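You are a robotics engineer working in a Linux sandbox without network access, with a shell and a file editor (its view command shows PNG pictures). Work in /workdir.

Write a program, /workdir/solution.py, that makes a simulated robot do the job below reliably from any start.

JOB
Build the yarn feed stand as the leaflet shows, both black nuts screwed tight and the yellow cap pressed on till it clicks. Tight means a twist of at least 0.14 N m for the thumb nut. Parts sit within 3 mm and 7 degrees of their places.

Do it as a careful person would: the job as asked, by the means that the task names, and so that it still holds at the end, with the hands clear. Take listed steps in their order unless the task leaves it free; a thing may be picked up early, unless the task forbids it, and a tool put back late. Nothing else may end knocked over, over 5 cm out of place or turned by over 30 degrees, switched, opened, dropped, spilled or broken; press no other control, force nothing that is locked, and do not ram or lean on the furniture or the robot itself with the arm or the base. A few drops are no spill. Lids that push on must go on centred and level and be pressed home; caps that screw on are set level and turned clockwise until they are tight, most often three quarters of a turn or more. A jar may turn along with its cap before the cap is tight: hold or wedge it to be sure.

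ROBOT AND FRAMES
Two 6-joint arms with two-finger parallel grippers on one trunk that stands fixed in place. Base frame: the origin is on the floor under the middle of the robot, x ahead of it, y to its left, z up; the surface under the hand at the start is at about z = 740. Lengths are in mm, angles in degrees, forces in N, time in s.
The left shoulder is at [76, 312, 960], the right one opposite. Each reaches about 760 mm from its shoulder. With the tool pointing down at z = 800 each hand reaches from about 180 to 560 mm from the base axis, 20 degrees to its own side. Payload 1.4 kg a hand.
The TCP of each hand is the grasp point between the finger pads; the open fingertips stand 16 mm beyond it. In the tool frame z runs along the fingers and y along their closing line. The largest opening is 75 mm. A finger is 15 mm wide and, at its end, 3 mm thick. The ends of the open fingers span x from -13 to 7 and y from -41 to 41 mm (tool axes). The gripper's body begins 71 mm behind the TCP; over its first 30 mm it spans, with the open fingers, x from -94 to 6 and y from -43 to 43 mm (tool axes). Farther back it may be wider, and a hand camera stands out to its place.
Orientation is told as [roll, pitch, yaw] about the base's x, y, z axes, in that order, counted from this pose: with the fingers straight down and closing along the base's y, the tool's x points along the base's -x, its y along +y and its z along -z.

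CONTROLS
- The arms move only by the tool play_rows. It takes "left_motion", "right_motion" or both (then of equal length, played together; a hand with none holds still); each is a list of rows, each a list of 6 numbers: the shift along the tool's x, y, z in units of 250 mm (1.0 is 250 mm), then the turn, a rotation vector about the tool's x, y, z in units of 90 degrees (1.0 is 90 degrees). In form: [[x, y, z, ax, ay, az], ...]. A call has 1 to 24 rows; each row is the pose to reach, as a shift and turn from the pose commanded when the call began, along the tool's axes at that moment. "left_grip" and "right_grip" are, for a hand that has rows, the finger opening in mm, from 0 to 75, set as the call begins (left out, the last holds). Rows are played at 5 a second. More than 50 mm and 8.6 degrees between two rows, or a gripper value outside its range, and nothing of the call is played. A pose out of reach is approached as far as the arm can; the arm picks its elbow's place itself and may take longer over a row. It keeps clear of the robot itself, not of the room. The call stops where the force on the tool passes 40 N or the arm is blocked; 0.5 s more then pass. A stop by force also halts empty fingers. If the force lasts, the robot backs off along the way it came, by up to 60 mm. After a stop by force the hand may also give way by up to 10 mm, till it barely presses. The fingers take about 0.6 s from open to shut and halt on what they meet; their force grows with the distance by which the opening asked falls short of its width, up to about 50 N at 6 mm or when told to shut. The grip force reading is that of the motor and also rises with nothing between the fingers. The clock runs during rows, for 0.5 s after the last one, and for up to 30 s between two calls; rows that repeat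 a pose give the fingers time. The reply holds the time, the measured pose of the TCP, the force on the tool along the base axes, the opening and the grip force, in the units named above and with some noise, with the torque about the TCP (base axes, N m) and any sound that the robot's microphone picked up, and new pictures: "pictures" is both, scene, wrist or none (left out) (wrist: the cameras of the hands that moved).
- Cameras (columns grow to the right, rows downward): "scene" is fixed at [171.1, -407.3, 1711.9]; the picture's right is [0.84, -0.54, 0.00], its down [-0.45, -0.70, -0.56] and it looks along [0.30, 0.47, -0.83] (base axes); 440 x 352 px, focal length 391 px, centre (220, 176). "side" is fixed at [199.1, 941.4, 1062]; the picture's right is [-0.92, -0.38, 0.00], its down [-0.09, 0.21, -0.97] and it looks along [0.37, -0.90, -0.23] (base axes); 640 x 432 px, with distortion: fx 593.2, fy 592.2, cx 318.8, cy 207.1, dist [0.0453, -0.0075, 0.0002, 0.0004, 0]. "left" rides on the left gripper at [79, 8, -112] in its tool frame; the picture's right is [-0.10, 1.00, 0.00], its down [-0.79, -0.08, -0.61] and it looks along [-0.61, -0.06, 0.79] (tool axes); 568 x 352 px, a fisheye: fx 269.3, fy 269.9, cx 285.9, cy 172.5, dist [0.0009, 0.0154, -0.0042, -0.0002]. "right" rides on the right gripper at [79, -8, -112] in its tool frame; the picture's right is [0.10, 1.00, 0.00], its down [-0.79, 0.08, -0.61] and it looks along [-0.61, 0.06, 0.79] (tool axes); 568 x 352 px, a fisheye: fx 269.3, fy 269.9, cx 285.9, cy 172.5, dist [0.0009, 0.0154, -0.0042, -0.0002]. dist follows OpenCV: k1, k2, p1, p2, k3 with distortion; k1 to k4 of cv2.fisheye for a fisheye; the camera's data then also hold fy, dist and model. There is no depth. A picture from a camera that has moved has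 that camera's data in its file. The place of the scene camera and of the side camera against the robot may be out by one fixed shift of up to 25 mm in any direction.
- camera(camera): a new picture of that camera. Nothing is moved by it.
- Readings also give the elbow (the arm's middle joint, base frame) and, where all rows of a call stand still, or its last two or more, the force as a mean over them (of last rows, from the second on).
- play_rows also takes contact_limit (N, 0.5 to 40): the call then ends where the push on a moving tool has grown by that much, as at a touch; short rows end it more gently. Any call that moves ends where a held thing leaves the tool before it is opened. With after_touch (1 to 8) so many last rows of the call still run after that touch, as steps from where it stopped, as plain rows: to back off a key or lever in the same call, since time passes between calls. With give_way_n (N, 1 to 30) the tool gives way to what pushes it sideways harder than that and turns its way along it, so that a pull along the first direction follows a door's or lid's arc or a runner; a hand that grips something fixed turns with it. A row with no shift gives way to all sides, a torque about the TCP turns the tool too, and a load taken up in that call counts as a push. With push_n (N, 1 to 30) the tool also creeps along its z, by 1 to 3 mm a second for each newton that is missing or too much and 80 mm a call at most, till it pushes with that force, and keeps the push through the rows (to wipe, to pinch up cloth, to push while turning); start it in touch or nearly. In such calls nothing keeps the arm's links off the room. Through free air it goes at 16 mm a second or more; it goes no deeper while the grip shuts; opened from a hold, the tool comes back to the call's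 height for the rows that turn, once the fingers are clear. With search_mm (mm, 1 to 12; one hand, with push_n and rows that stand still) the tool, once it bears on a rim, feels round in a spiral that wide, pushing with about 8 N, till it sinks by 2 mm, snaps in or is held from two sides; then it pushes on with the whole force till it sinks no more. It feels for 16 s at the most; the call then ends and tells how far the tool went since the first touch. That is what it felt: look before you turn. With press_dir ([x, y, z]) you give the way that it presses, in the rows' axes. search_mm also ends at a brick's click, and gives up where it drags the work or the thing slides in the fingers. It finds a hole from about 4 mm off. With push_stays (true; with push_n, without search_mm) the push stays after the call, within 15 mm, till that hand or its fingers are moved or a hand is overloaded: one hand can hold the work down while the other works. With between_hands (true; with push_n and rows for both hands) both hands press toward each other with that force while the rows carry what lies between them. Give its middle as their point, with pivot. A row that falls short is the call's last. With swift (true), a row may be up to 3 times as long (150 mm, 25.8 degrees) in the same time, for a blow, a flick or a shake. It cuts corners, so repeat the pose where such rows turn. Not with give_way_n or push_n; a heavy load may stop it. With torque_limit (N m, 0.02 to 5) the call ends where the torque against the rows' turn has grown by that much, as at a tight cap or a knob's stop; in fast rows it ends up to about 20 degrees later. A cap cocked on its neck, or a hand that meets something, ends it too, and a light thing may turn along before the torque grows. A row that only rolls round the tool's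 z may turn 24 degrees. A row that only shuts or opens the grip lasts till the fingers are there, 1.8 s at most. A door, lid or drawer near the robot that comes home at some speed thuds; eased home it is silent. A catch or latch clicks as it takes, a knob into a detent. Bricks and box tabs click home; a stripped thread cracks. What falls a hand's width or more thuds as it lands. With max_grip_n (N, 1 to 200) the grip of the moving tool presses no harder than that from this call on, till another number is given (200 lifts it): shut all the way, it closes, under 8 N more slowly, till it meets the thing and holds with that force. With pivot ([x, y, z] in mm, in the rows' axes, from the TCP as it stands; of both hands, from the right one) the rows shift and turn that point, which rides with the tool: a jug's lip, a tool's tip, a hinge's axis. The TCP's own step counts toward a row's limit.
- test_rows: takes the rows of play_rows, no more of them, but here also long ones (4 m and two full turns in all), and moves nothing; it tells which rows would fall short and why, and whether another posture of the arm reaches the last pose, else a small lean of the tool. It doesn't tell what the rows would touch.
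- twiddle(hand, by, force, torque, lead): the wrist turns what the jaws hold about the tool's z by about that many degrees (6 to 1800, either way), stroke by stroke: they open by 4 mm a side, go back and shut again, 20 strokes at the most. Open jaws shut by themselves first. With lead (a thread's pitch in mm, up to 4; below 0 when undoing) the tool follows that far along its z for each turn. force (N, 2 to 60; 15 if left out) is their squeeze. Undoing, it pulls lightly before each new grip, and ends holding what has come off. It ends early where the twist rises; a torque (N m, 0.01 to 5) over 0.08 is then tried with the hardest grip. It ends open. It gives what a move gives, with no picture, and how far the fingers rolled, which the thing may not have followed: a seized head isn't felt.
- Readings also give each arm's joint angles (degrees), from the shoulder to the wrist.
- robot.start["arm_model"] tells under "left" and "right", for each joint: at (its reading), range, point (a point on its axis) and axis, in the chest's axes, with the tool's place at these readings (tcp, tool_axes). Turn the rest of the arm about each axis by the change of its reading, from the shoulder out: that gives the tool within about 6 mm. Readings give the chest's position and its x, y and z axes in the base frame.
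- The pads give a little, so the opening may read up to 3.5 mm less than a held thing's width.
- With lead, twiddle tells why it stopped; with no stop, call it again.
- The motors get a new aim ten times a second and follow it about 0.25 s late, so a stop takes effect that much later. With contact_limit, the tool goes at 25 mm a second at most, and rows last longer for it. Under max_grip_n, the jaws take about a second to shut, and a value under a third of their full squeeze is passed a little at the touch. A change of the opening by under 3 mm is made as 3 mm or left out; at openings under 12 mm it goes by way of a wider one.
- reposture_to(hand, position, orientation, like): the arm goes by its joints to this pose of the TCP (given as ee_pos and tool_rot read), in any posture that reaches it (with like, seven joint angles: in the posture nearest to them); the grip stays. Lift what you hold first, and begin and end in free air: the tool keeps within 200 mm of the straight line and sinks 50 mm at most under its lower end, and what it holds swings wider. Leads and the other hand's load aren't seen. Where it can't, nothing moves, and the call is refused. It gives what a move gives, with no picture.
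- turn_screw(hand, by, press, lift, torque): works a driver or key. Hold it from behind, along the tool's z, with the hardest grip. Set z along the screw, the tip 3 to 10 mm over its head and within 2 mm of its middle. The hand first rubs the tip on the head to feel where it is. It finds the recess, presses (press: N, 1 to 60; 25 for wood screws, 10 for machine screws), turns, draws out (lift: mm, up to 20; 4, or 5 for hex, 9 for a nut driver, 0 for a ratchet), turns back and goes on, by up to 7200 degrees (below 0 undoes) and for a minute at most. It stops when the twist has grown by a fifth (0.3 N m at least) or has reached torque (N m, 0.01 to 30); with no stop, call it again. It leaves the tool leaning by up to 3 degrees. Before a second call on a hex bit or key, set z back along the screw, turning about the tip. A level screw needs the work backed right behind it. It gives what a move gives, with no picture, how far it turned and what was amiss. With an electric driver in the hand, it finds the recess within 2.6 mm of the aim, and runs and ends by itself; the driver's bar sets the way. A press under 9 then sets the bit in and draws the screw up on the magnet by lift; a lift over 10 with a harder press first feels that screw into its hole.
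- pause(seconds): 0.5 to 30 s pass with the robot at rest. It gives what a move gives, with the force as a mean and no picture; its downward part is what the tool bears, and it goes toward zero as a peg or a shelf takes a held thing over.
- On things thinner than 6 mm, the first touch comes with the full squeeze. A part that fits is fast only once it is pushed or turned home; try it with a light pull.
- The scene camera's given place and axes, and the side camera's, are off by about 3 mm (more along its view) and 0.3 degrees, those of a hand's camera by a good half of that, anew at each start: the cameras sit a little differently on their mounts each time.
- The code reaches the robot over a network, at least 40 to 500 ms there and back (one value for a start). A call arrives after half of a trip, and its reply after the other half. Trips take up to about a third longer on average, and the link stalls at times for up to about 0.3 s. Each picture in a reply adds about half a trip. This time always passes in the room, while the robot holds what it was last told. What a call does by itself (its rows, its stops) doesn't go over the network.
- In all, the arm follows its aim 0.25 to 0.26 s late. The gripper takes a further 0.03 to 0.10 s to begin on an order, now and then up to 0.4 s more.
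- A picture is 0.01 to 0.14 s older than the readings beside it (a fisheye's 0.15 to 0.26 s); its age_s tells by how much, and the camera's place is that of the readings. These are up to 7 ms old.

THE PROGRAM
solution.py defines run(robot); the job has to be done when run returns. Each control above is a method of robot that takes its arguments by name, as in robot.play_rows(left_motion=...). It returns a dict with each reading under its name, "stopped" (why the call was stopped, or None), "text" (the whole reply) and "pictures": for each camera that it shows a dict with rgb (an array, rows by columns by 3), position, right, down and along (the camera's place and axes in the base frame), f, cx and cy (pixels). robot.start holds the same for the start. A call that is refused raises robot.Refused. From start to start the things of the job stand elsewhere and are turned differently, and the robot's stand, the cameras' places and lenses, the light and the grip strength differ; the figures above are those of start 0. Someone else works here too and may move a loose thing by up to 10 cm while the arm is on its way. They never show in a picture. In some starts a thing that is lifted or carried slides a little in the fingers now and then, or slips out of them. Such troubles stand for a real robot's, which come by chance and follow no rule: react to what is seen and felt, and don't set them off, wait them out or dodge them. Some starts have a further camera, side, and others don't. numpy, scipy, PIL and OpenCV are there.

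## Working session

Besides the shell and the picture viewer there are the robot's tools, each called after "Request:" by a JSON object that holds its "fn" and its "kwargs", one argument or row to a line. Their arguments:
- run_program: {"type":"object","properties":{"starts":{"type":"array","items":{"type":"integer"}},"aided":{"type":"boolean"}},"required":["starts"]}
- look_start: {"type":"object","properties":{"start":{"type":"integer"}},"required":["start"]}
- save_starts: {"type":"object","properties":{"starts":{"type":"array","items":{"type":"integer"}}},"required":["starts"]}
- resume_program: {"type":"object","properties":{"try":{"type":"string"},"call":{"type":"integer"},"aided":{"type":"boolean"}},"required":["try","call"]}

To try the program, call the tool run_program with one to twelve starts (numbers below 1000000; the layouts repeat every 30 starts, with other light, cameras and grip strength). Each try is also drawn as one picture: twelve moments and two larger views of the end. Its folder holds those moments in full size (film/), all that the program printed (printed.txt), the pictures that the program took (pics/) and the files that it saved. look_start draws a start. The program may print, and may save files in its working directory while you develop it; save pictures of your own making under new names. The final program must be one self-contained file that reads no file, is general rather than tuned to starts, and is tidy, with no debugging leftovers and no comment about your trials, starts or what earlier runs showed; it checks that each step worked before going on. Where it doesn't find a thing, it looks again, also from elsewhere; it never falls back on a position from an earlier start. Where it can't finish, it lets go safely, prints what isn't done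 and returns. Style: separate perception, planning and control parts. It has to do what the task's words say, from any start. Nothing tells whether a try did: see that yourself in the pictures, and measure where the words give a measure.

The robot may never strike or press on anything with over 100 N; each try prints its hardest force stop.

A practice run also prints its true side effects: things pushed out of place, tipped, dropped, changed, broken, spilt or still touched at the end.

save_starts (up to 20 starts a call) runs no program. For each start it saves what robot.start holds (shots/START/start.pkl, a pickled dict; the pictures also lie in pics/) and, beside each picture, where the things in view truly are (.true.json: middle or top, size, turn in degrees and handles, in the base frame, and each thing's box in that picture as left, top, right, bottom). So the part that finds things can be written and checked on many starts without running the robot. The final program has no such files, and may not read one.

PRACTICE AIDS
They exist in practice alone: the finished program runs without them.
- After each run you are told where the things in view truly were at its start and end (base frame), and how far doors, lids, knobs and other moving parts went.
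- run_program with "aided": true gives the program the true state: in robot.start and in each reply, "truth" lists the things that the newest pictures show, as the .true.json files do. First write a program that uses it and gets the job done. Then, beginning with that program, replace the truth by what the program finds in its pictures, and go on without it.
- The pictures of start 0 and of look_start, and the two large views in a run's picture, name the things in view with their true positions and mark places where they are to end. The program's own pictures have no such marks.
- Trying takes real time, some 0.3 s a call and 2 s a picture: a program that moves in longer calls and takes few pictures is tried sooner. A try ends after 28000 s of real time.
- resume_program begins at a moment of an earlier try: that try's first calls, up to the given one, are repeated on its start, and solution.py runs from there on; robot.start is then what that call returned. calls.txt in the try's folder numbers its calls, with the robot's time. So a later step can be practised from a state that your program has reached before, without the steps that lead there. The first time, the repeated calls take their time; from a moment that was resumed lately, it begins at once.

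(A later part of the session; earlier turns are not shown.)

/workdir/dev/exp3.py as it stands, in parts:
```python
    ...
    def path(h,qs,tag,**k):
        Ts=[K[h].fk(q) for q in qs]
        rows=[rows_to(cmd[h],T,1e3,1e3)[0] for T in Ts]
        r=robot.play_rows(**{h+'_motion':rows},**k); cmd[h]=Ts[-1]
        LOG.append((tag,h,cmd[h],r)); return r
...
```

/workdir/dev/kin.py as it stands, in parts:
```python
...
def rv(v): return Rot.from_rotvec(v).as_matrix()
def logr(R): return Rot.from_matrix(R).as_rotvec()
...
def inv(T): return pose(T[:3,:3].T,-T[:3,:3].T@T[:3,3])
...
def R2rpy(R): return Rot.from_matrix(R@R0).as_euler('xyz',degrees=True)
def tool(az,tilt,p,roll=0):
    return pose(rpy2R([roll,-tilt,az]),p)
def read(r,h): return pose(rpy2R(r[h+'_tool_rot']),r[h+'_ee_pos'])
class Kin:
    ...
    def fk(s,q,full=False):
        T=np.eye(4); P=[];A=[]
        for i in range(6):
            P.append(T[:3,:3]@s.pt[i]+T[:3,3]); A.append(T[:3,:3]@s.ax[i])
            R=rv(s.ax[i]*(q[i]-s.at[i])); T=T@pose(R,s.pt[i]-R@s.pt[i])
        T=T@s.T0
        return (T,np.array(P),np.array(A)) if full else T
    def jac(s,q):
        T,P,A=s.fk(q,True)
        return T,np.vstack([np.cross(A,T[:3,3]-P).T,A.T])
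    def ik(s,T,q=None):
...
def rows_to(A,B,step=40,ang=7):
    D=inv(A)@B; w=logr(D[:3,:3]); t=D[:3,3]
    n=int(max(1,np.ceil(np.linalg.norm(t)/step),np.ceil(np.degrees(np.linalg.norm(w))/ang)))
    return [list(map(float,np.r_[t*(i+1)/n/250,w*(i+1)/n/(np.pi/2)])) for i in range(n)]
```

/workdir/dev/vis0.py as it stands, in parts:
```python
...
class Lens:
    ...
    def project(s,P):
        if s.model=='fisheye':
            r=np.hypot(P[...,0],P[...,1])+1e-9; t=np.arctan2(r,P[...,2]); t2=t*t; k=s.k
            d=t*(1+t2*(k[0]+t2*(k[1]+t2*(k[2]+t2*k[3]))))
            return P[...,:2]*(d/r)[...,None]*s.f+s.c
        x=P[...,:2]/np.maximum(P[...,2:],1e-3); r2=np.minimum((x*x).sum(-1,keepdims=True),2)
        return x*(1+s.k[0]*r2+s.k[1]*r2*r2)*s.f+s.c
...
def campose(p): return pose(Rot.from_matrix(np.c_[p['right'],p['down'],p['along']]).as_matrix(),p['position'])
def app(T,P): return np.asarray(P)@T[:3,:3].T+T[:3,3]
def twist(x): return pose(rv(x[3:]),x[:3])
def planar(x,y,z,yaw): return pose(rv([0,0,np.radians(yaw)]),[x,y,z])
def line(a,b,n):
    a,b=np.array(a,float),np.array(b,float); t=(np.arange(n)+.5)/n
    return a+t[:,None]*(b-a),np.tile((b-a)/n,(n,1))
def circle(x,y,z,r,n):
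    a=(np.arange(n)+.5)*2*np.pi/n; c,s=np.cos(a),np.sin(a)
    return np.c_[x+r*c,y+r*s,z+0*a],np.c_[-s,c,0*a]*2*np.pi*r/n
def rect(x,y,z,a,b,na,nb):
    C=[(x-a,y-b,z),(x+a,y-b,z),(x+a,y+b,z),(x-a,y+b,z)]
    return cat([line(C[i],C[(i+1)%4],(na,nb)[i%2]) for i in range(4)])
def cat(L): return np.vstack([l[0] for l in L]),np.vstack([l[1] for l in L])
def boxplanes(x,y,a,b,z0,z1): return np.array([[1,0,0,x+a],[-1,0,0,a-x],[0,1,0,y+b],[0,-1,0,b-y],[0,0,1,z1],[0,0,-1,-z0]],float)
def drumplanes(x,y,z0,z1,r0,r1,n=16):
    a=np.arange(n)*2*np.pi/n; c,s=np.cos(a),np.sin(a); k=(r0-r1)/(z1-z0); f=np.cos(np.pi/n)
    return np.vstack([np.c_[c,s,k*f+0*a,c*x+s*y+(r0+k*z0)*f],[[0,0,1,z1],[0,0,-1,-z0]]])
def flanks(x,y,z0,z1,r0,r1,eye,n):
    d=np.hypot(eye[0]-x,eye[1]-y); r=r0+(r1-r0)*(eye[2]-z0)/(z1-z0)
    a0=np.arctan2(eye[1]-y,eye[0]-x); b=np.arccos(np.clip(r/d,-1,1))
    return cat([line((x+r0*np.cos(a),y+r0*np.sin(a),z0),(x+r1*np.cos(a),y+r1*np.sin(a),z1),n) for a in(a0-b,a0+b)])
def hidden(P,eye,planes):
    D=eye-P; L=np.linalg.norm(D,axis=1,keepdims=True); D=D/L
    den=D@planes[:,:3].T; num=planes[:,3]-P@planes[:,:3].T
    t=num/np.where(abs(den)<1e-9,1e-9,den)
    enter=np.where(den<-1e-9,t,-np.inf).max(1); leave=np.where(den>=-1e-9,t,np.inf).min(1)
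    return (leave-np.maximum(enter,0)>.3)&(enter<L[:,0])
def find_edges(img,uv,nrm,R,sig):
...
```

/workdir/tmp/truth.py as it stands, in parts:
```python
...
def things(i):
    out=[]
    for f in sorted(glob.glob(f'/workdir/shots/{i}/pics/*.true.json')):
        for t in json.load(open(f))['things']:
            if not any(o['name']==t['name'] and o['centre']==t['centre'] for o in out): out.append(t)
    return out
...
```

View /workdir/tmp/c.png

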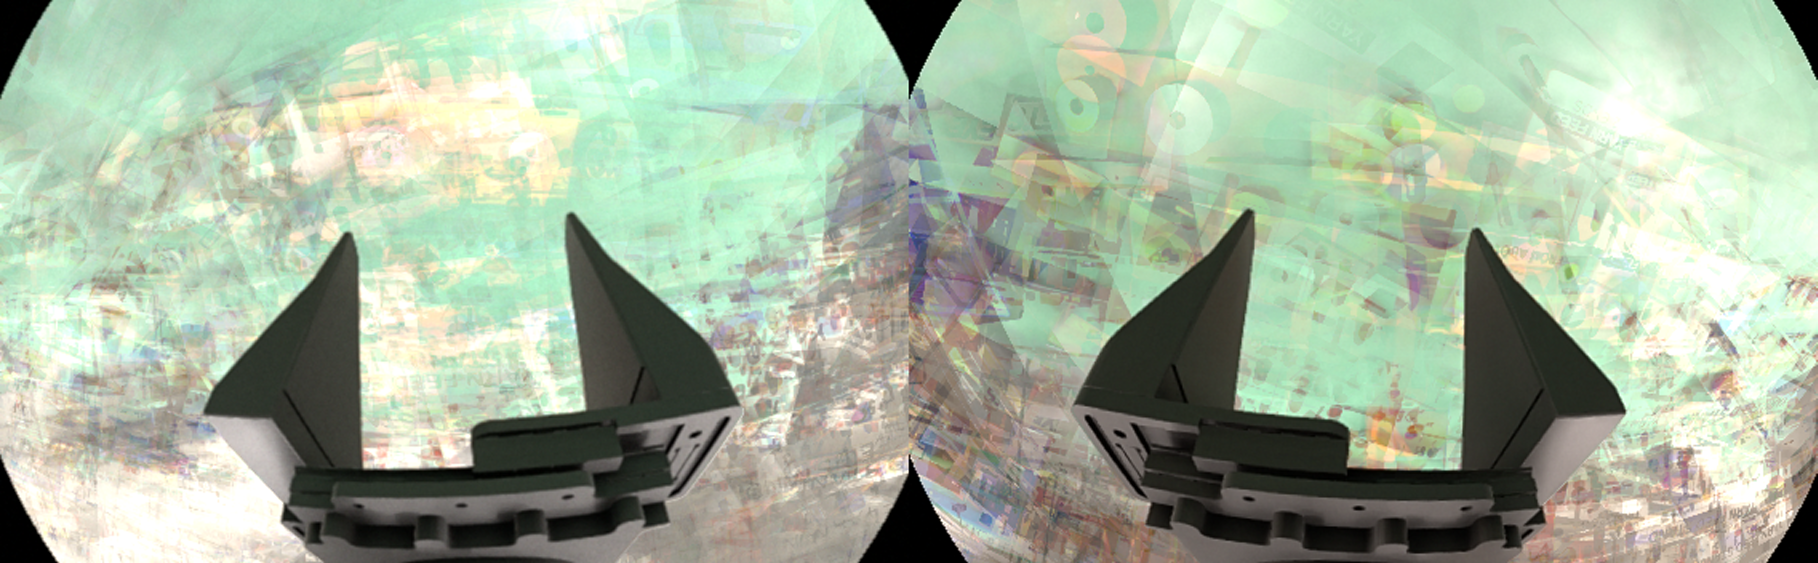

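```bash
cd /workdir && cat > tmp/ba.py <<'E'
import sys; sys.path.insert(0,'dev'); sys.path.insert(0,'tmp')
from vis0 import *
import pickle,truth
np.set_printoptions(precision=2,suppress=True,linewidth=200)
G=dict(pa=130,pb=75,pt=10,px=45,py=-35,cr=10.5,ch=22,sr=4,sh=53,tr=3,th=65,nx=95,ny=35,nr=4,nh=77,nt=79,ntr=2.5,ky=35,ka=17,kh=40,ki=9.5,
 lx=90,ly=-55,la=25,lb=6,
 dr=17,dh=9,di=4.5,wr=15,wh=12,wi=4.5,br=13,bh=10,bi=4.5,ur=13,uh=12,ui=3.2,er=27,eh=11,ei=4.5,
 sa=110,sb=24,st=8,ga=105,gb=12,gh=13,gi=5.5,gx=92,gr=7,gs=3,
 c0=27,c1=18,cz=82,ct=9.5,ctz=90,ci=4.7,q0=11,qz=12,q1=8.5,qt=17,
 ma=9,mz=160,mb=5,mt=173,mp=3,mh=183,ha=35,hb=35,hh=35,hi=9.5)
def shape(kind,G,eye):
    g=type('g',(),G); E=[];V=[]
    def box(x,y,a,b,z0,z1,na=12,nb=12,nz=4,bottom=True):
        E.append(rect(x,y,z1,a,b,na,nb))
        if bottom: E.append(rect(x,y,z0,a,b,na,nb))
        for i in(-1,1):
            for j in(-1,1): E.append(line((x+i*a,y+j*b,z0),(x+i*a,y+j*b,z1),nz))
        V.append(boxplanes(x,y,a,b,z0,z1))
    def drum(x,y,z0,z1,r0,r1=None,n=24,nz=4,bottom=True,top=True):
        r1=r0 if r1 is None else r1
        if top: E.append(circle(x,y,z1,r1,n))
        if bottom: E.append(circle(x,y,z0,r0,n))
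        E.append(flanks(x,y,z0,z1,r0,r1,eye,nz)); V.append(drumplanes(x,y,z0,z1,r0,r1))
    if kind=='feed stand base':
        box(0,0,g.pa,g.pb,0,g.pt,52,30,2)
        for s in(-1,1):
            drum(s*g.px,g.py,g.pt,g.ch,g.cr); drum(s*g.px,g.py,g.ch,g.sh,g.sr,n=12,nz=10,bottom=False); drum(s*g.px,g.py,g.sh,g.th,g.tr,n=12,bottom=False)
            drum(s*g.nx,g.ny,g.pt,g.nh,g.nr,n=12,nz=20,top=False); drum(s*g.nx,g.ny,g.nh,g.nt,g.nr,g.ntr,n=12,nz=1,bottom=False)
        box(0,g.ky,g.ka,g.ka,g.pt,g.kh,10,10,8); E.append(rect(0,g.ky,g.kh,g.ki,g.ki,6,6)); E.append(rect(g.lx,g.ly,g.pt,g.la,g.lb,12,4))
    elif kind in R:
        k=R[kind]; drum(0,0,0,G[k+'h'],G[k+'r'],n=40); E.append(circle(0,0,G[k+'h'],G[k+'i'],16))
    elif kind=='strip': box(0,0,g.sa,g.sb,0,g.st,44,10,2)
    elif kind=='guide bar':
        box(0,0,g.ga,g.gb,0,g.gh,42,6,3); E.append(rect(0,0,g.gh,g.gi,g.gi,4,4))
        for s in(-1,1): E.append(circle(s*g.gx,0,g.gh,g.gr,16)); E.append(circle(s*g.gx,0,g.gh,g.gs,8))
    elif kind=='yarn cone':
        drum(0,0,0,g.cz,g.c0,g.c1,n=36,nz=20); drum(0,0,g.cz,g.ctz,g.ct,nz=3); E.append(circle(0,0,g.ctz,g.ci,12))
    elif kind=='mast cap':
        drum(0,0,0,g.qz,g.q0); drum(0,0,g.qz,g.qt,g.q0,g.q1,bottom=False,nz=2)
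    elif kind=='square mast':
        box(0,0,g.ma,g.ma,6,6+g.mz,4,4,30,bottom=False); box(0,0,g.mb,g.mb,6+g.mz,6+g.mt,3,3,4,bottom=False); drum(0,0,6+g.mt,6+g.mh,g.mp,n=8,nz=3,bottom=False)
        box(0,0,g.ha,g.hb,0,g.hh,14,14,7)
    return (*cat(E),V)
R={'tension disc':'d','wax ring':'w','brass weight':'b','thumb nut':'u','cone seat':'e'}
def world(i):
    T=truth.things(i); W=[]
    for t in T: W.append([t['name'],planar(*t['centre'][:2],748 if t['foot_top_z'][0]==748 else 740,t['yaw'])])
    for sgn in(-1,1):
        P=sorted([t for t in T if t['foot_top_z'][0]==748],key=lambda t:sgn*t['centre'][1])[:4]
        c=np.mean([t['centre'] for t in P],0); W.append(['strip',planar(c[0],c[1],740,P[0]['yaw'])])
    return W
MASK={}
for h in('left','right'):
    m=np.zeros((352,568),np.uint8)
    poly=np.array([(217,142),(226,155),(229,290),(292,290),(293,261),(360,256),(350,140),(356,128),(385,158),(450,215),(468,255),(425,352),(170,352),(170,300),(124,258),(135,235)])
    if h=='right': poly[:,0]=571-poly[:,0]
    cv2.fillPoly(m,[poly],1); yy,xx=np.mgrid[:352,:568]; m[np.hypot(xx-286,yy-172.5)>292]=1; m[:2]=1;m[-2:]=1;m[:,:2]=1;m[:,-2:]=1
    MASK[h]=cv2.dilate(m,np.ones((7,7),np.uint8))
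def visible(W,G,C,L,h):
    out=[]; sh=[shape(k,G,app(inv(T),C[:3,3])) for k,T in W]
    for (k,T),(P,D,V) in zip(W,sh):
        Pw=app(T,P); uv=L.project(app(inv(C),Pw)); u=np.clip(uv.round().astype(int),0,[567,351]); ok=MASK[h][u[:,1],u[:,0]]==0
        for (k2,T2),(_,_,V2) in zip(W,sh):
            for v in V2:
                if ok.any(): ok[ok]=~hidden(app(inv(T2),Pw[ok]),app(inv(T2),C[:3,3]),v)
        out.append((np.nonzero(ok)[0],Pw[ok],D[ok]@T[:3,:3].T))
    return out
def normals(L,C,P,D):
    uv=L.project(app(inv(C),P)); t=(L.project(app(inv(C),P+D*.01))-uv)*100; l=np.linalg.norm(t,axis=1)+1e-9
    return uv,t[:,::-1]*[1,-1]/l[:,None],l
def coarse(W,G,C,L,h,img):
    vis=visible(W,G,C,L,h); P=np.vstack([v[1] for v in vis]); D=np.vstack([v[2] for v in vis]); uv,n,l=normals(L,C,P,D); w=np.minimum(l,4)
    x=np.zeros(6); Pc=app(inv(C),P); rng=np.random.default_rng(0)
    for sg,sr,st,N in((3,3.5,5,6000),(2,1,4,3000),(1.5,.4,2,2000)):
        f=cv2.GaussianBlur(np.log(img+15),(0,0),sg); f=np.dstack([f[...,0]-f[...,1],f[...,2]-f[...,1],f[...,1]*.3])
        gx=cv2.Sobel(f,cv2.CV_32F,1,0)*sg; gy=cv2.Sobel(f,cv2.CV_32F,0,1)*sg; gx[MASK[h]>0]=0; gy[MASK[h]>0]=0
        A,B,Cc=(gx*gx).sum(2),(gx*gy).sum(2),(gy*gy).sum(2)
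        X=x+rng.normal(size=(N,6))*np.r_[[st]*3,[np.radians(sr)]*3]; X[0]=x; k=slice(None,None,3)
        Q=np.einsum('nij,pj->npi',rv(X[:,3:]),Pc[k])+X[:,None,:3]; u=np.clip(L.project(Q).round().astype(int),0,[567,351]); I=(u[...,1],u[...,0]); nn=n[k]
        e=np.sqrt(np.maximum(A[I]*nn[:,0]**2+2*B[I]*nn[:,0]*nn[:,1]+Cc[I]*nn[:,1]**2,0))
        x=X[(np.minimum(e,1)*w[k]).sum(1).argmax()]
    return C@inv(twist(x))
def draw(W,G,C,L,h,rgb,s=3):
    im=cv2.resize(rgb[:,:,::-1],None,fx=s,fy=s,interpolation=cv2.INTER_CUBIC)
    for _,P,D in visible(W,G,C,L,h):
        for u in L.project(app(inv(C),P)): cv2.circle(im,tuple(((u+.5)*s-.5).round().astype(int)),1,(0,255,255),-1)
    return im[::-1,::-1]
if __name__=='__main__':
    S,LOG=pickle.load(open('runs/003_start0/log.pkl','rb'))
    W=world(0); V=[]
    for h,T,r in LOG:
        if h not in r['pictures']: continue
        p=r['pictures'][h]; L=Lens(p); C0=campose(p)
        if sum(len(v[0]) for v in visible(W,G,C0,L,h))<200: continue
        C=coarse(W,G,C0,L,h,p['rgb'].astype(np.float32))
        print(len(V),h,C[:3,3]-C0[:3,3],np.degrees(logr(C[:3,:3]@C0[:3,:3].T)))
        V.append([h,r,C]); cv2.imwrite(f'tmp/ov{len(V)-1}.png',draw(W,G,C,L,h,p['rgb']))
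    pickle.dump((W,G,V),open('tmp/ba0.pkl','wb'))
E
time python3 tmp/ba.py
```

```text
0 left [-4.51 -2.38 -2.07] [0.26 4.04 0.42]
1 left [-15.85   0.14  -4.53] [1.25 1.52 2.21]
2 left [-0.59 -0.21 -1.63] [2.12 3.   0.56]
3 left [-6.56  2.74 -6.65] [0.54 3.54 1.77]
4 left [ 3.33 -7.4  -6.38] [-0.18  2.95  0.74]
5 left [ 2.82 -2.19 -2.65] [0.95 1.55 0.35]
6 left [-0.55  2.07 -1.84] [1.78 0.63 0.08]
7 left [ 0.47  5.28 -3.77] [2.04 0.51 0.05]
8 left [-6.72  6.98 -5.53] [3.08 2.71 0.3 ]
9 left [-3.38  3.8  -8.81] [2.5  1.6  0.48]
10 left [-1.01 -1.11 -3.19] [2.1 0.6 0.4]
11 left [ 1.91 -2.23 -1.8 ] [ 1.61  0.66 -0.29]
12 left [ 4.28 -4.92 -0.44] [0.69 1.66 0.66]
13 left [ 0.41 -7.08  2.02] [ 0.19  5.39 -0.07]
14 left [ 2.54 -3.55 -6.21] [ 1.46  2.6  -0.28]
15 left [ 3.33 -3.05 -2.26] [1.47 1.59 0.18]
16 right [ 3.99  1.96 -1.79] [-0.9   1.93 -0.63]
17 right [3.83 3.91 2.12] [-1.24  3.12 -1.76]
18 right [10.19  4.36 -1.45] [-0.79 -0.03 -0.76]
19 right [-2.8   1.39 -2.98] [-0.84  0.2  -1.98]
20 right [ 6.11 -6.61 -4.07] [-3.49  6.28 -1.78]
21 right [-2.45 -0.61 -7.4 ] [-1.54  1.9  -1.51]
22 right [ 2.33  0.79 -6.13] [-0.5   3.58 -0.87]
23 right [-2.18  7.54 -0.41] [ 0.43  4.01 -2.46]
24 right [ 7.34  2.24 -8.49] [ 0.43  0.52 -0.92]
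25 right [ 7.37  6.13 -0.62] [ 1.13  1.49 -2.28]
real	0m25.783s
user	0m22.544s
sys	0m2.985s
```

```bash
cd /workdir && python3 -c "
import cv2,numpy as np
cv2.imwrite('tmp/c.png',np.vstack([cv2.imread('tmp/ov10.png')[250:],cv2.imread('tmp/ov22.png')[:900]]))"
```

```text
(no output)
```

View /workdir/tmp/c.png

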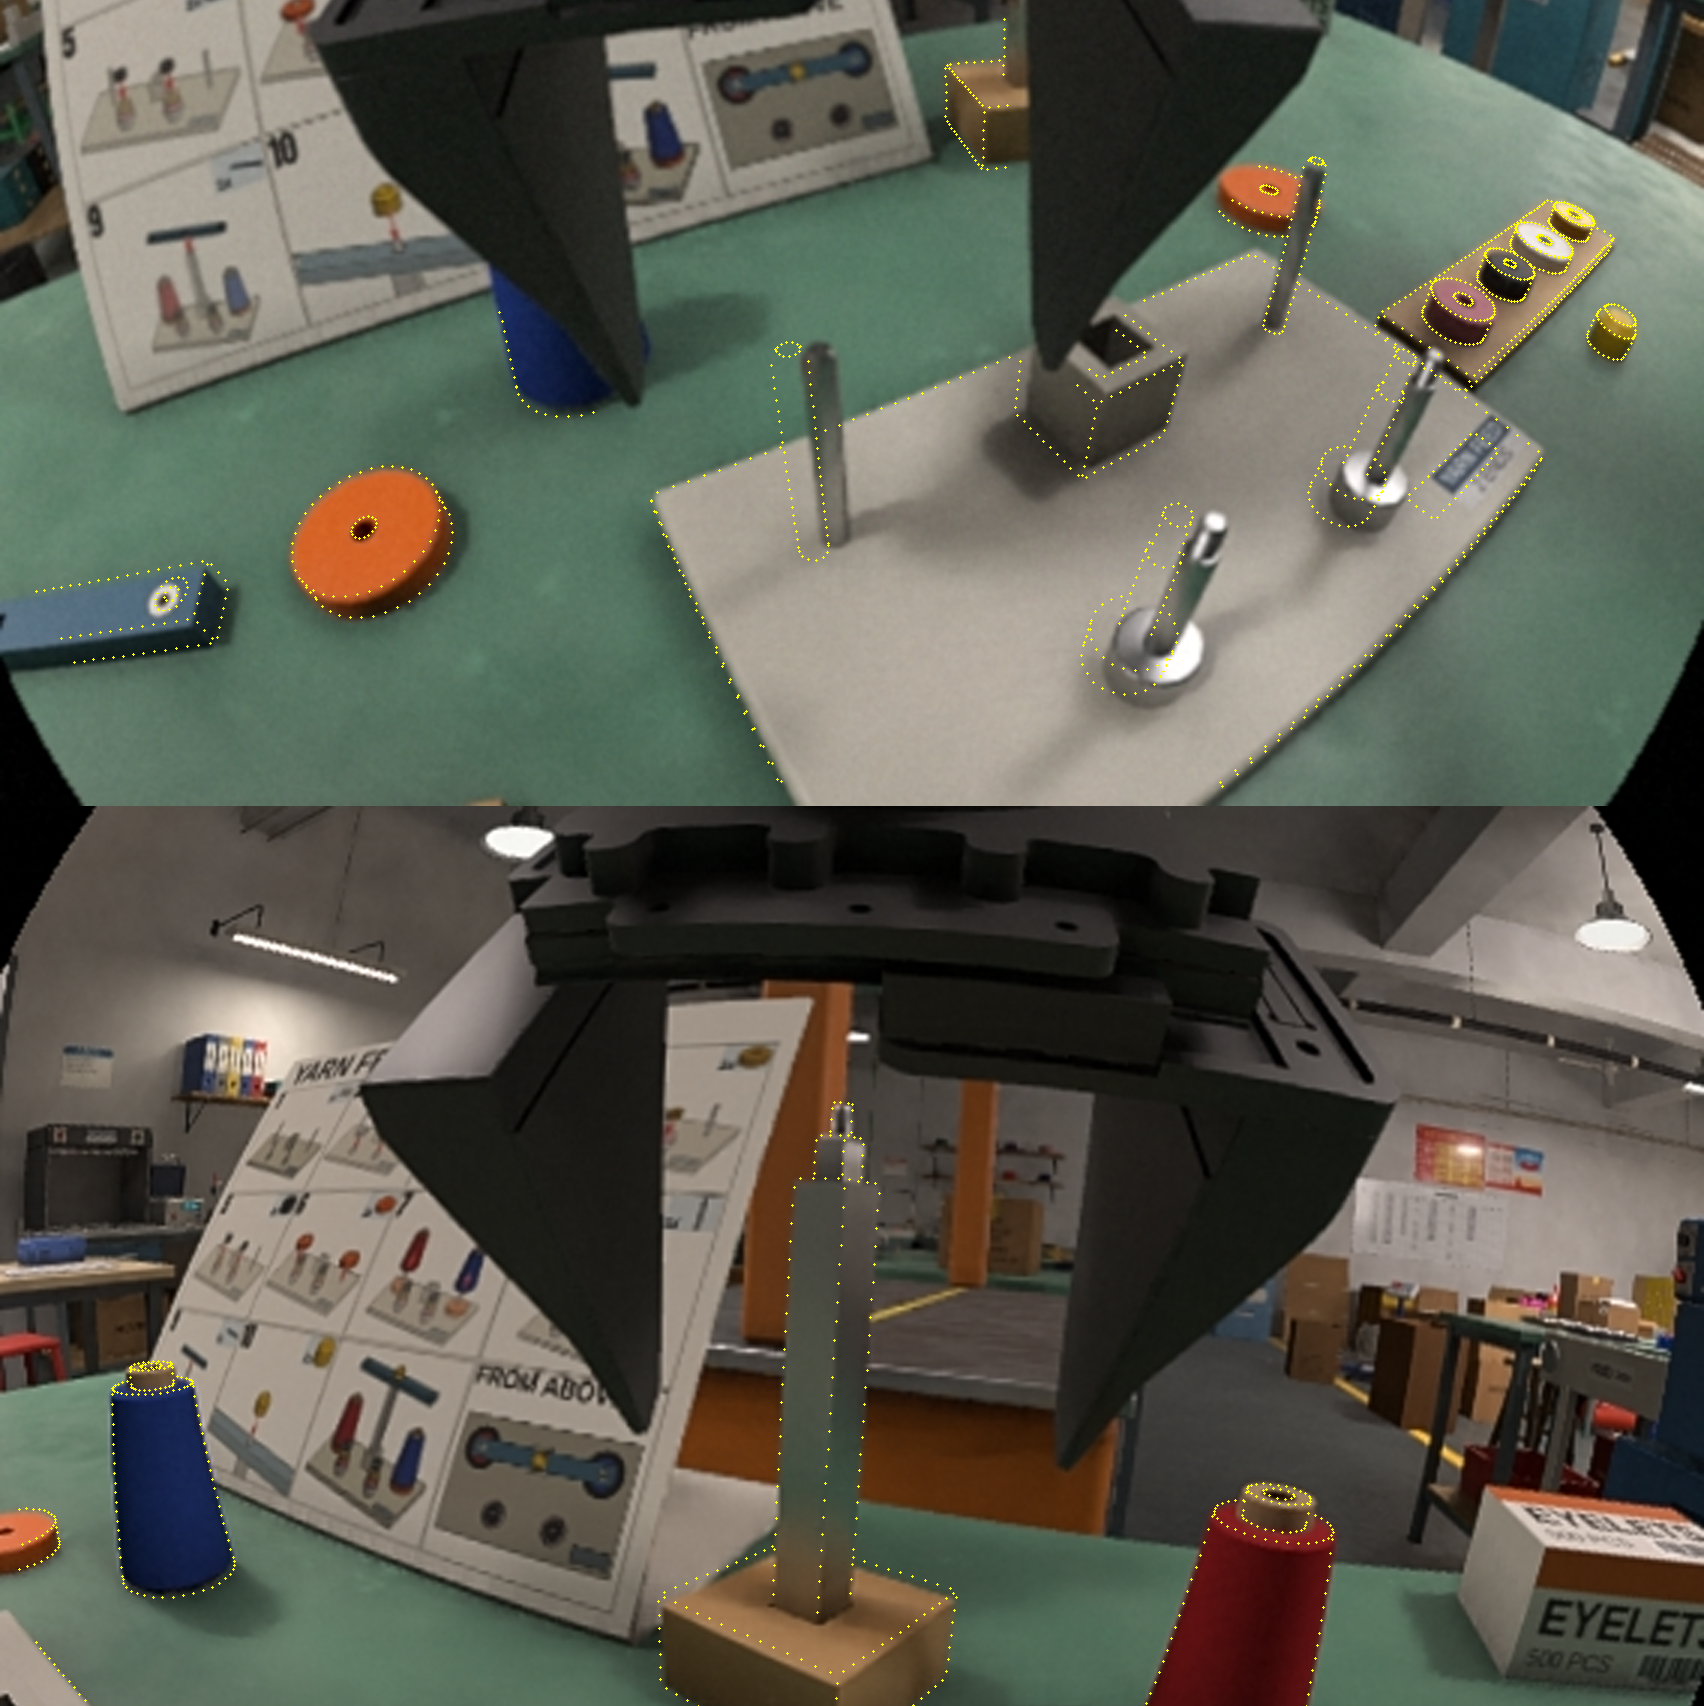

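```bash
cd /workdir && cat > tmp/ba2.py <<'E'
from ba import *
W,G,V=pickle.load(open(sys.argv[1],'rb'))
if 'ba0' in sys.argv[1]:
    G.update(px=42,py=-42,nx=90,ha=32,hb=32,hh=30,lx=100,ly=-54,la=22,lb=5.5,gx=90,nh=75,nt=78)
W0=world(0)
keys=[k for k in G if k!='hi']; G0=dict(G)
nG,nW=len(keys),len(W)
def refit(R,sig,free):
    n=nG+3*nW+6*len(V); H=np.zeros((n,n)); b=np.zeros(n); rs=[]
    for vi,(h,r,C) in enumerate(V):
        p=r['pictures'][h]; L=Lens(p); img=p['rgb'].astype(np.float32)
        for wi,(idx,P,D) in enumerate(visible(W,G,C,L,h)):
            if len(idx)<3: continue
            k,T=W[wi]; uv,nr,l=normals(L,C,P,D); off,g=find_edges(img,uv,nr,R,sig)
            res=lambda P,C=C: ((L.project(app(inv(C),P))-uv)*nr).sum(1)
            cols=[];J=[]; eye=app(inv(T),C[:3,3]); P0=shape(k,G,eye)[0][idx]
            if free:
                for gi,key in enumerate(keys):
                    if key[0] not in OWN[k]: continue
                    P1=shape(k,{**G,key:G[key]+.01},eye)[0][idx]
                    if abs(P1-P0).max()>1e-6: cols.append(gi); J.append(res(app(T,P1))*100)
            for a,e in enumerate((0,1,5)):
                x=np.zeros(6); x[e]=1e-4; cols.append(nG+3*wi+a); J.append(res(app(T@twist(x),P0))*1e4)
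            for e in range(6):
                x=np.zeros(6); x[e]=1e-4; cols.append(nG+3*nW+6*vi+e); J.append(res(P,C@twist(x))*1e4)
            J=np.array(J).T; w=np.minimum(l/3,1)*np.clip((g-3)/12,0,1)/(1+(off/(sig*.5))**2)
            H[np.ix_(cols,cols)]+=J.T@(J*w[:,None]); b[cols]+=J.T@(w*off); rs+=list(off[w>.1])
    for gi,key in enumerate(keys):
        s=.03 if key in('pa',) else 3; H[gi,gi]+=1/s**2; b[gi]+=(G0[key]-G[key])/s**2
    for wi in range(nW):
        d=inv(W[wi][1])@W0[wi][1]; i=nG+3*wi; sd=np.array([.4,.4,.01 if W[wi][0] not in('square mast',) else .01])
        H[range(i,i+3),range(i,i+3)]+=1/sd**2; b[i:i+3]+=np.r_[d[:2,3],logr(d[:3,:3])[2]]/sd**2
    i=nG+3*nW; H[range(i,n),range(i,n)]+=np.tile([.02]*3+[300]*3,len(V))
    x=np.linalg.solve(H,b)
    for gi,key in enumerate(keys): G[key]+=x[gi]
    for wi in range(nW): a=x[nG+3*wi:][:3]; W[wi][1]=W[wi][1]@twist([a[0],a[1],0,0,0,a[2]])
    for vi in range(len(V)): V[vi][2]=V[vi][2]@twist(x[i+6*vi:][:6])
    print(R,np.median(np.abs(rs)),len(rs),flush=True)
OWN={'feed stand base':'pcstnkl','strip':'s','guide bar':'g','yarn cone':'c','mast cap':'q','square mast':'mh',**R}
for R_,sig,free in ([(7,5,0),(7,5,1),(6,4,1),(5,3,1),(4,2,1),(3,2,1)] if 'ba0' in sys.argv[1] else [])+[(3,1.5,1)]*3+[(2,1,1)]*5: refit(R_,sig,free)
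print({k:round(float(v),2) for k,v in G.items()})
pickle.dump((W,G,V),open('tmp/ba1.pkl','wb'))
for i,(h,r,C) in enumerate(V):
    p=r['pictures'][h]; C0=campose(p); T0=read(r,h); T=C@inv(C0)@T0
    print(i,h,T0[:3,3],R2rpy(T0[:3,:3]),'cam',C[:3,3]-C0[:3,3],'tcp',T[:3,3]-T0[:3,3],np.degrees(logr(C[:3,:3]@C0[:3,:3].T)))
    cv2.imwrite(f'tmp/ov{i}.png',draw(W,G,C,Lens(p),h,p['rgb']))
E
time python3 tmp/ba2.py tmp/ba0.pkl
```

```text
7 0.9289367496967316 29240
7 0.7014400810003281 29314
6 0.425364151597023 29225
5 0.3368925154209137 29221
4 0.2809286266565323 29039
3 0.25306926667690277 29093
3 0.231057271361351 28743
3 0.21569279581308365 28730
3 0.20344971120357513 28724
2 0.18315383791923523 27635
2 0.16963724792003632 27615
2 0.16570952534675598 27588
2 0.16453444212675095 27558
2 0.16332660615444183 27569
{'pa': 129.96, 'pb': 74.12, 'pt': 12.64, 'px': 45.15, 'py': -39.82, 'cr': 10.45, 'ch': 25.37, 'sr': 3.9, 'sh': 54.35, 'tr': 3.13, 'th': 67.53, 'nx': 90.15, 'ny': 35.22, 'nr': 3.89, 'nh': 76.52, 'nt': 78.44, 'ntr': 2.51, 'ky': 35.23, 'ka': 16.02, 'kh': 43.37, 'ki': 9.07, 'lx': 99.87, 'ly': -53.65, 'la': 24.48, 'lb': 4.9, 'dr': 17.01, 'dh': 8.77, 'di': 4.18, 'wr': 15.01, 'wh': 11.55, 'wi': 4.14, 'br': 12.91, 'bh': 9.79, 'bi': 4.21, 'ur': 12.74, 'uh': 11.44, 'ui': 2.97, 'er': 26.82, 'eh': 9.69, 'ei': 4.01, 'sa': 109.7, 'sb': 25.72, 'st': 7.21, 'ga': 104.78, 'gb': 11.92, 'gh': 12.3, 'gi': 5.32, 'gx': 90.03, 'gr': 6.24, 'gs': 2.35, 'c0': 26.96, 'c1': 18.89, 'cz': 80.37, 'ct': 11.07, 'ctz': 89.27, 'ci': 4.78, 'q0': 10.92, 'qz': 12.59, 'q1': 10.94, 'qt': 13.48, 'ma': 9.04, 'mz': 159.26, 'mb': 4.92, 'mt': 172.29, 'mp': 1.39, 'mh': 182.47, 'ha': 34.68, 'hb': 35.1, 'hh': 30.79, 'hi': 9.5}
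0 left [551.9 330.  958.3] [ -0.3 -43.8  -0.6] cam [-2.33 -2.76 -4.13] tcp [ -4.4   -1.92 -13.05] [0.43 3.8  0.26]
1 left [613.7 254.1 951.3] [ -0.3 -49.3 -13.7] cam [-0.73 -2.12 -5.77] tcp [ -0.85   1.38 -14.02] [0.85 3.36 1.41]
2 left [634.5 173.8 941.5] [ -0.3 -54.3 -23.6] cam [ 0.34 -2.05 -1.21] tcp [  0.75   0.12 -11.96] [2.1  3.95 0.88]
3 left [674.6 231.6 882.5] [ -0.4 -54.  -23.3] cam [-1.43 -2.58 -7.43] tcp [ -0.35   0.65 -16.06] [1.   3.53 1.45]
4 left [682.6 320.3 893.8] [ -0.1 -51.7 -15. ] cam [ 1.34 -3.19 -5.52] tcp [  1.43  -1.19 -11.75] [0.22 2.67 0.86]
5 left [562.7 303.2 891.5] [ -0.4 -30.4 -10.3] cam [ 4.37 -1.81 -2.29] tcp [ 2.43 -0.72 -6.73] [0.61 1.96 0.21]
6 left [499.6  68.4 904.1] [ -0.5 -21.1 -30.9] cam [ 4.2   0.6  -1.02] tcp [ 2.26  3.09 -5.31] [ 2.01  1.25 -0.18]
7 left [479.4  71.  850.4] [ -0.8 -10.5 -30. ] cam [4.68 3.57 0.45] tcp [ 2.03  7.97 -4.09] [2.47 1.57 0.08]
8 left [536.   43.  835.5] [  0.  -28.  -30.1] cam [-3.03  5.12 -1.91] tcp [ -7.09  10.   -12.55] [3.53 3.77 0.38]
9 left [557.3   0.6 842.4] [ -0.1 -38.7 -30.5] cam [-0.71  5.2  -3.95] tcp [ -2.54   7.9  -13.04] [2.94 2.82 0.24]
10 left [501.9 118.4 848.1] [ -0.4 -19.6 -20.6] cam [ 3.93  0.31 -1.89] tcp [ 1.88  3.48 -6.16] [2.02 1.5  0.15]
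11 left [481.4 281.1 824.2] [ 0.2 -0.9 -0.3] cam [ 5.49 -1.55  1.41] tcp [ 1.58  1.06 -1.44] [ 1.41  1.96 -0.12]
12 left [488.3 387.6 826.2] [ 0.5 -1.   1.1] cam [ 5.45 -5.28  1.61] tcp [ 1.2  -2.62 -1.45] [0.81 2.17 0.76]
13 left [598.6 414.  817.7] [  0.9 -29.2   8.8] cam [-1.06 -7.47 -1.39] tcp [ -5.98  -7.22 -10.45] [0.15 4.31 0.04]
14 left [593.6 247.2 827.1] [ -0.3 -27.9  -1. ] cam [ 0.85 -3.02 -3.35] tcp [-2.41 -1.78 -9.49] [ 1.2   2.82 -0.07]
15 left [406.3 301.2 945.6] [  0.6 -10.6   0.3] cam [ 4.61 -2.65  0.21] tcp [ 1.13  0.27 -3.32] [1.39 2.03 0.31]
16 right [ 451.2 -248.9  853.9] [ 0.3 -0.6  0.7] cam [6.18 2.27 2.15] tcp [ 0.56 -0.69 -1.92] [-0.73  2.93 -1.12]
17 right [ 441.9 -225.3  807.5] [ 0.3 -0.4  9.2] cam [4.45 4.53 5.05] tcp [-2.58 -0.6  -0.33] [-1.19  3.88 -2.15]
18 right [ 482.  -168.9  825.4] [ 0.5 -1.6 10.8] cam [11.22  3.2  -0.45] tcp [10.94  0.6  -1.19] [-0.56  0.38 -1.1 ]
19 right [498.6   2.5 907.3] [  1.1 -21.2  29.3] cam [4.29 1.16 3.92] tcp [ 3.7  -3.4  -0.44] [-1.13  1.89 -1.82]
20 right [484.4  -6.3 834.9] [ -0.3 -17.4  33.9] cam [-0.46 -4.1  -4.93] tcp [ -5.87 -13.17 -16.36] [-3.75  5.02 -2.21]
21 right [557.7  40.1 851.1] [ -0.3 -39.4  34.8] cam [ 1.3  -0.98 -2.97] tcp [  0.98  -5.17 -11.99] [-2.04  3.39 -1.5 ]
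22 right [ 636.6 -133.2  882.4] [ -0.3 -47.6  15.7] cam [ 2.21  2.04 -5.08] tcp [  1.54  -0.58 -14.2 ] [-0.54  3.87 -1.07]
23 right [ 679.2 -242.1  869.8] [ -0.3 -55.2   5.1] cam [ 2.7   3.89 -3.26] tcp [  2.82   1.19 -12.59] [ 0.55  3.99 -1.15]
24 right [ 405.8 -301.   946.2] [ -0.4 -10.5  -0.1] cam [10.45  6.45 -1.29] tcp [ 7.75  3.67 -4.13] [-0.05  1.68 -1.6 ]
25 right [ 276.7 -450.6  965.6] [ 0.5  0.8 -1.7] cam [ 9.19 11.17  1.45] tcp [ 4.98  9.78 -1.38] [ 1.18  2.25 -2.86]
real	0m42.225s
user	0m41.763s
sys	0m0.229s
```

```bash
cd /workdir && cat > tmp/a4.py <<'E'
from ba import *
W,G,V=pickle.load(open('tmp/ba1.pkl','rb'))
S,LOG=pickle.load(open('runs/003_start0/log.pkl','rb'))
K={h:Kin(S,h) for h in('left','right')}
for h,r,C in V:
    i=[k for k,l in enumerate(LOG) if l[2]['time_s']==r['time_s']][0]
    p=r['pictures'][h]; C0=campose(p); T0=read(r,h); T=C@inv(C0)@T0
    q=np.radians(np.array(r[h+'_joint angles'])[K[h].k]); qc,_=K[h].ik(LOG[i][1],q)
    qp=np.radians(np.array(LOG[i-1][2][h+'_joint angles'])[K[h].k])
    F,J=K[h].jac(q); e=np.r_[T[:3,3]-T0[:3,3],logr(T[:3,:3]@T0[:3,:3].T)]
    print(h[0],np.degrees(q).round(0),'err',np.degrees(np.linalg.solve(J,e)).round(1),'dq',np.degrees(q-qc).round(1),'mv',np.degrees(q-qp).round(0))
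E
PYTHONPATH=tmp python3 tmp/a4.py
```

```text
Traceback (most recent call last):
  File "/workdir/tmp/a4.py", line 1, in <module>
    from ba import *
  File "/workdir/tmp/ba.py", line 2, in <module>
    from vis0 import *
  File "/workdir/dev/vis0.py", line 1, in <module>
    import cv2, numpy as np
ModuleNotFoundError: No module named 'cv2'
```

```bash
cd /workdir && python3 tmp/a4.py
```

```text
l [-4. 20. 94. 22. 86. -4.] err [ 0.5  2.1 -1.9  3.6  1.1  0.1] dq [-0.2 -0.8  0.8  1.3 -0.9 -0.8] mv [ 32.  15.  -8. -51.  -4.  32.]
l [ 3. 31. 83. 17. 81. -7.] err [ 0.3  2.4 -2.7  3.5  1.8  0.6] dq [-0.3 -1.1  1.   0.7  0.6  0.6] mv [  7.  11. -11.  -5.  -5.  -4.]
l [10. 36. 80. 10. 78. -8.] err [ 0.5  3.1 -5.2  6.5  2.  -0.3] dq [-0.  -1.2  1.2  0.5  0.9  0.6] mv [ 7.  5. -3. -7. -3. -1.]
l [  3.  48.  73.   7.  73. -12.] err [ 0.4  2.8 -3.6  4.3  2.   0.5] dq [ 0.2 -1.3  1.   1.   1.2  0.8] mv [-7. 12. -7. -3. -6. -4.]
l [ -5.  50.  66.  15.  74. -13.] err [ 0.4  2.7 -3.9  3.7  1.3  0.5] dq [-0.2 -1.2 -0.1 -0.4 -0.6  0.3] mv [-8.  2. -7.  8.  1. -0.]
l [ -2.  36.  80.  34.  84. -10.] err [ 0.4  2.5 -3.2  2.6  0.9  0.2] dq [-0.5  0.8  0.8 -1.9 -0.8 -0.8] mv [  4. -14.  15.  20.  10.   3.]
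l [28. 43. 63. 53. 88. -3.] err [-0.   2.7 -3.7  3.1  1.  -0.6] dq [-0.  -1.3  1.4 -1.2 -0.9 -0.9] mv [ 29.   7. -17.  19.   5.   7.]
l [28. 52. 59. 59. 89. -2.] err [-0.4  2.9 -4.3  4.   1.3 -0.6] dq [-0.3 -0.9  1.5 -1.1 -0.9 -0.4] mv [ 1.  9. -4.  6.  1.  2.]
l [28. 50. 68. 34. 89. -2.] err [-0.1  2.8 -3.7  5.9  1.3 -0.4] dq [-0.1  1.5 -0.   0.5 -0.1 -0.1] mv [ -0.  -2.   9. -25.   0.   0.]
l [31. 50. 70. 21. 90.  0.] err [-0.3  2.5 -3.4  4.8  0.8 -0.7] dq [ 0.   0.9 -0.5  0.8 -0.5 -0.5] mv [  3.   0.   2. -13.   1.   2.]
l [22. 42. 78. 41. 90.  2.] err [-0.   2.5 -3.2  2.9  1.3 -0.3] dq [-0.   1.6 -0.  -1.2 -0.6 -0.6] mv [-9. -8.  8. 20.  0.  1.]
l [ 2. 49. 70. 60. 90.  2.] err [ 0.3  2.7 -4.3  3.6  1.3  0.2] dq [-0.1 -0.9  0.5 -0.4  0.2 -0.3] mv [-20.   7.  -7.  19.   0.   1.]
l [-10.  52.  64.  63.  90.  -9.] err [ 0.7  2.7 -4.3  3.6  1.2  1.4] dq [-0.3 -2.1  2.2 -1.2  0.3  0.8] mv [-13.   3.  -7.   3.   0. -12.]
l [-12.  53.  68.  31.  89.  -3.] err [ 1.   2.8 -4.2  5.5  1.4  0.4] dq [ 0.4  0.4 -0.6  1.   0.6 -0.7] mv [ -1.   0.   4. -32.  -1.   7.]
l [ 6. 50. 71. 32. 92.  4.] err [ 0.5  2.8 -3.8  3.9  1.  -0. ] dq [ 0.1  1.9  1.3 -1.2 -0.9 -0.6] mv [18. -3.  3.  1.  3.  7.]
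l [ 0. 16. 93. 60. 91.  0.] err [ 0.6  2.2 -2.1  1.9  1.5  0.6] dq [-0.   1.  -0.2 -1.3  0.6  0.3] mv [ -6. -33.  22.  28.  -1.  -4.]
r [ 7. 41. 78. 61. 90.  6.] err [-0.1  3.3 -4.6  4.3  0.4  1.1] dq [ 0.1 -0.6  0.1  0.  -0.2 -0.6] mv [ 37.  35. -22. -14.  -0.  35.]
r [11. 43. 85. 52. 90.  2.] err [-0.1  3.3 -5.1  5.8  0.5  2.1] dq [ 0.1 -0.7 -0.8  1.1 -0.3  0.9] mv [ 4.  3.  6. -9. -0. -4.]
r [17. 53. 62. 63. 90.  6.] err [-0.2  3.7 -6.5  3.3  0.5  0.8] dq [ 0.  -1.8  1.8 -1.6 -0.3 -0.7] mv [  6.  10. -22.  11.   0.   4.]
r [34. 55. 40. 63. 91.  5.] err [-0.5  5.1 -9.8  6.9  0.3  1.3] dq [-0.  -2.3  2.8 -1.8 -0.8  0.7] mv [ 18.   2. -22.   0.   1.  -1.]
r [35. 55. 56. 51. 91.  1.] err [-0.7  5.1 -6.5  7.7  0.7  1.3] dq [-0.1  1.3  0.6  0.6  0.6  1. ] mv [  0.  -0.  16. -12.  -0.  -4.]
r [34. 55. 60. 26. 90. -0.] err [-0.4  4.  -6.6  6.5  0.5  1. ] dq [ 0.3 -0.1 -0.3  1.   0.7  0.4] mv [ -0.   0.   3. -25.  -1.  -1.]
r [16. 46. 73. 13. 91.  0.] err [-0.1  3.8 -5.8  5.8  0.4  1.1] dq [-0.3  1.6 -0.2  1.  -0.4 -0.6] mv [-18.  -9.  14. -13.   1.   1.]
r [ 6. 48. 78. -1. 91.  0.] err [ 0.1  3.4 -6.   6.6  0.5  1.5] dq [-0.2 -1.3  0.1  1.   0.1 -0.2] mv [-11.   2.   5. -14.  -0.  -0.]
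r [ 0. 16. 93. 60. 90.  0.] err [ 0.6  3.4 -3.4  1.8  0.4  2.1] dq [-0.   0.8 -0.2 -1.1  0.5  0.1] mv [ -6. -32.  15.  61.  -0.  -0.]
r [-30.   7. 100.  73.  90. -29.] err [ 1.7  2.4 -2.   2.1  0.   4.6] dq [-0.2  1.2 -0.4 -1.  -0.3  0.9] mv [-30.  -9.   7.  13.  -1. -29.]
```

```bash
cd /workdir && cat > dev/exp4.py <<'E'
import pickle,os,sys
np.set_printoptions(precision=2,suppress=True,linewidth=200)
LOG=[]
def run(robot):
    S=robot.start
    K={h:Kin(S,h) for h in('left','right')}
    cmd={h:read(S,h) for h in K}
    def path(h,qs,**k):
        Ts=[K[h].fk(q) for q in qs]
        rows=[rows_to(cmd[h],T,1e3,1e3)[0] for T in Ts]
        r=robot.play_rows(**{h+'_motion':rows},**k); cmd[h]=Ts[-1]; return r
    def go(h,T,hold=1,**k):
        rows=rows_to(cmd[h],T); rows+=[rows[-1]]*hold
        r=robot.play_rows(**{h+'_motion':rows},**k); cmd[h]=T; return r
    def snap(h,tag,**k):
        r=robot.play_rows(**{h+'_motion':[[0.]*6]*3},pictures='wrist',**k); LOG.append((tag,h,cmd[h],r)); return r
    qof=lambda r,h: np.radians(np.array(r[h+'_joint angles'])[K[h].k])
    for h,s in(('left',1),('right',-1)):
        home=cmd[h]
        for T0 in(tool(-28*s,15,[470,30+40*s,870]),tool(-32*s,45,[560,30-20*s,870])):
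            q0,e=K[h].ik(T0); go(h,T0); snap(h,'go')
            for sg in(1,-1):
                d=np.radians([2,2,2,3,2,2])*sg
                r=path(h,[q0-d*.5,q0-d,q0-d,q0-d*.67,q0-d*.33,q0,q0,q0]); r=snap(h,'app%d'%sg)
                qn=qof(r,h); path(h,[qn]*2); snap(h,'relax')
            q=qn.copy(); q[1]+=np.radians(3); path(h,[q]*2); snap(h,'sh')
        for az,tl,p in((0,5,[400,30+200*s,860]),(0,5,[330,30+200*s,830]),(0,25,[560,30+250*s,900]),(-10*s,35,[560,30+150*s,960]),(-35*s,35,[500,30,980]),(10*s,15,[450,30+150*s,900])):
            go(h,tool(az,tl,p)); snap(h,'pose')
        go(h,tool(0,0,[250,30+250*s,850]))
        for g in(50,25,0,75): snap(h,'grip',**{h+'_grip':g}) if 0 else (robot.play_rows(**{h+'_motion':[[0.]*6]*3,h+'_grip':g}),snap(h,'grip'))
        go(h,home)
    pickle.dump((S,LOG),open('log.pkl','wb'))
E
cat dev/kin.py dev/exp4.py > solution.py
```

```text
(no output)
```

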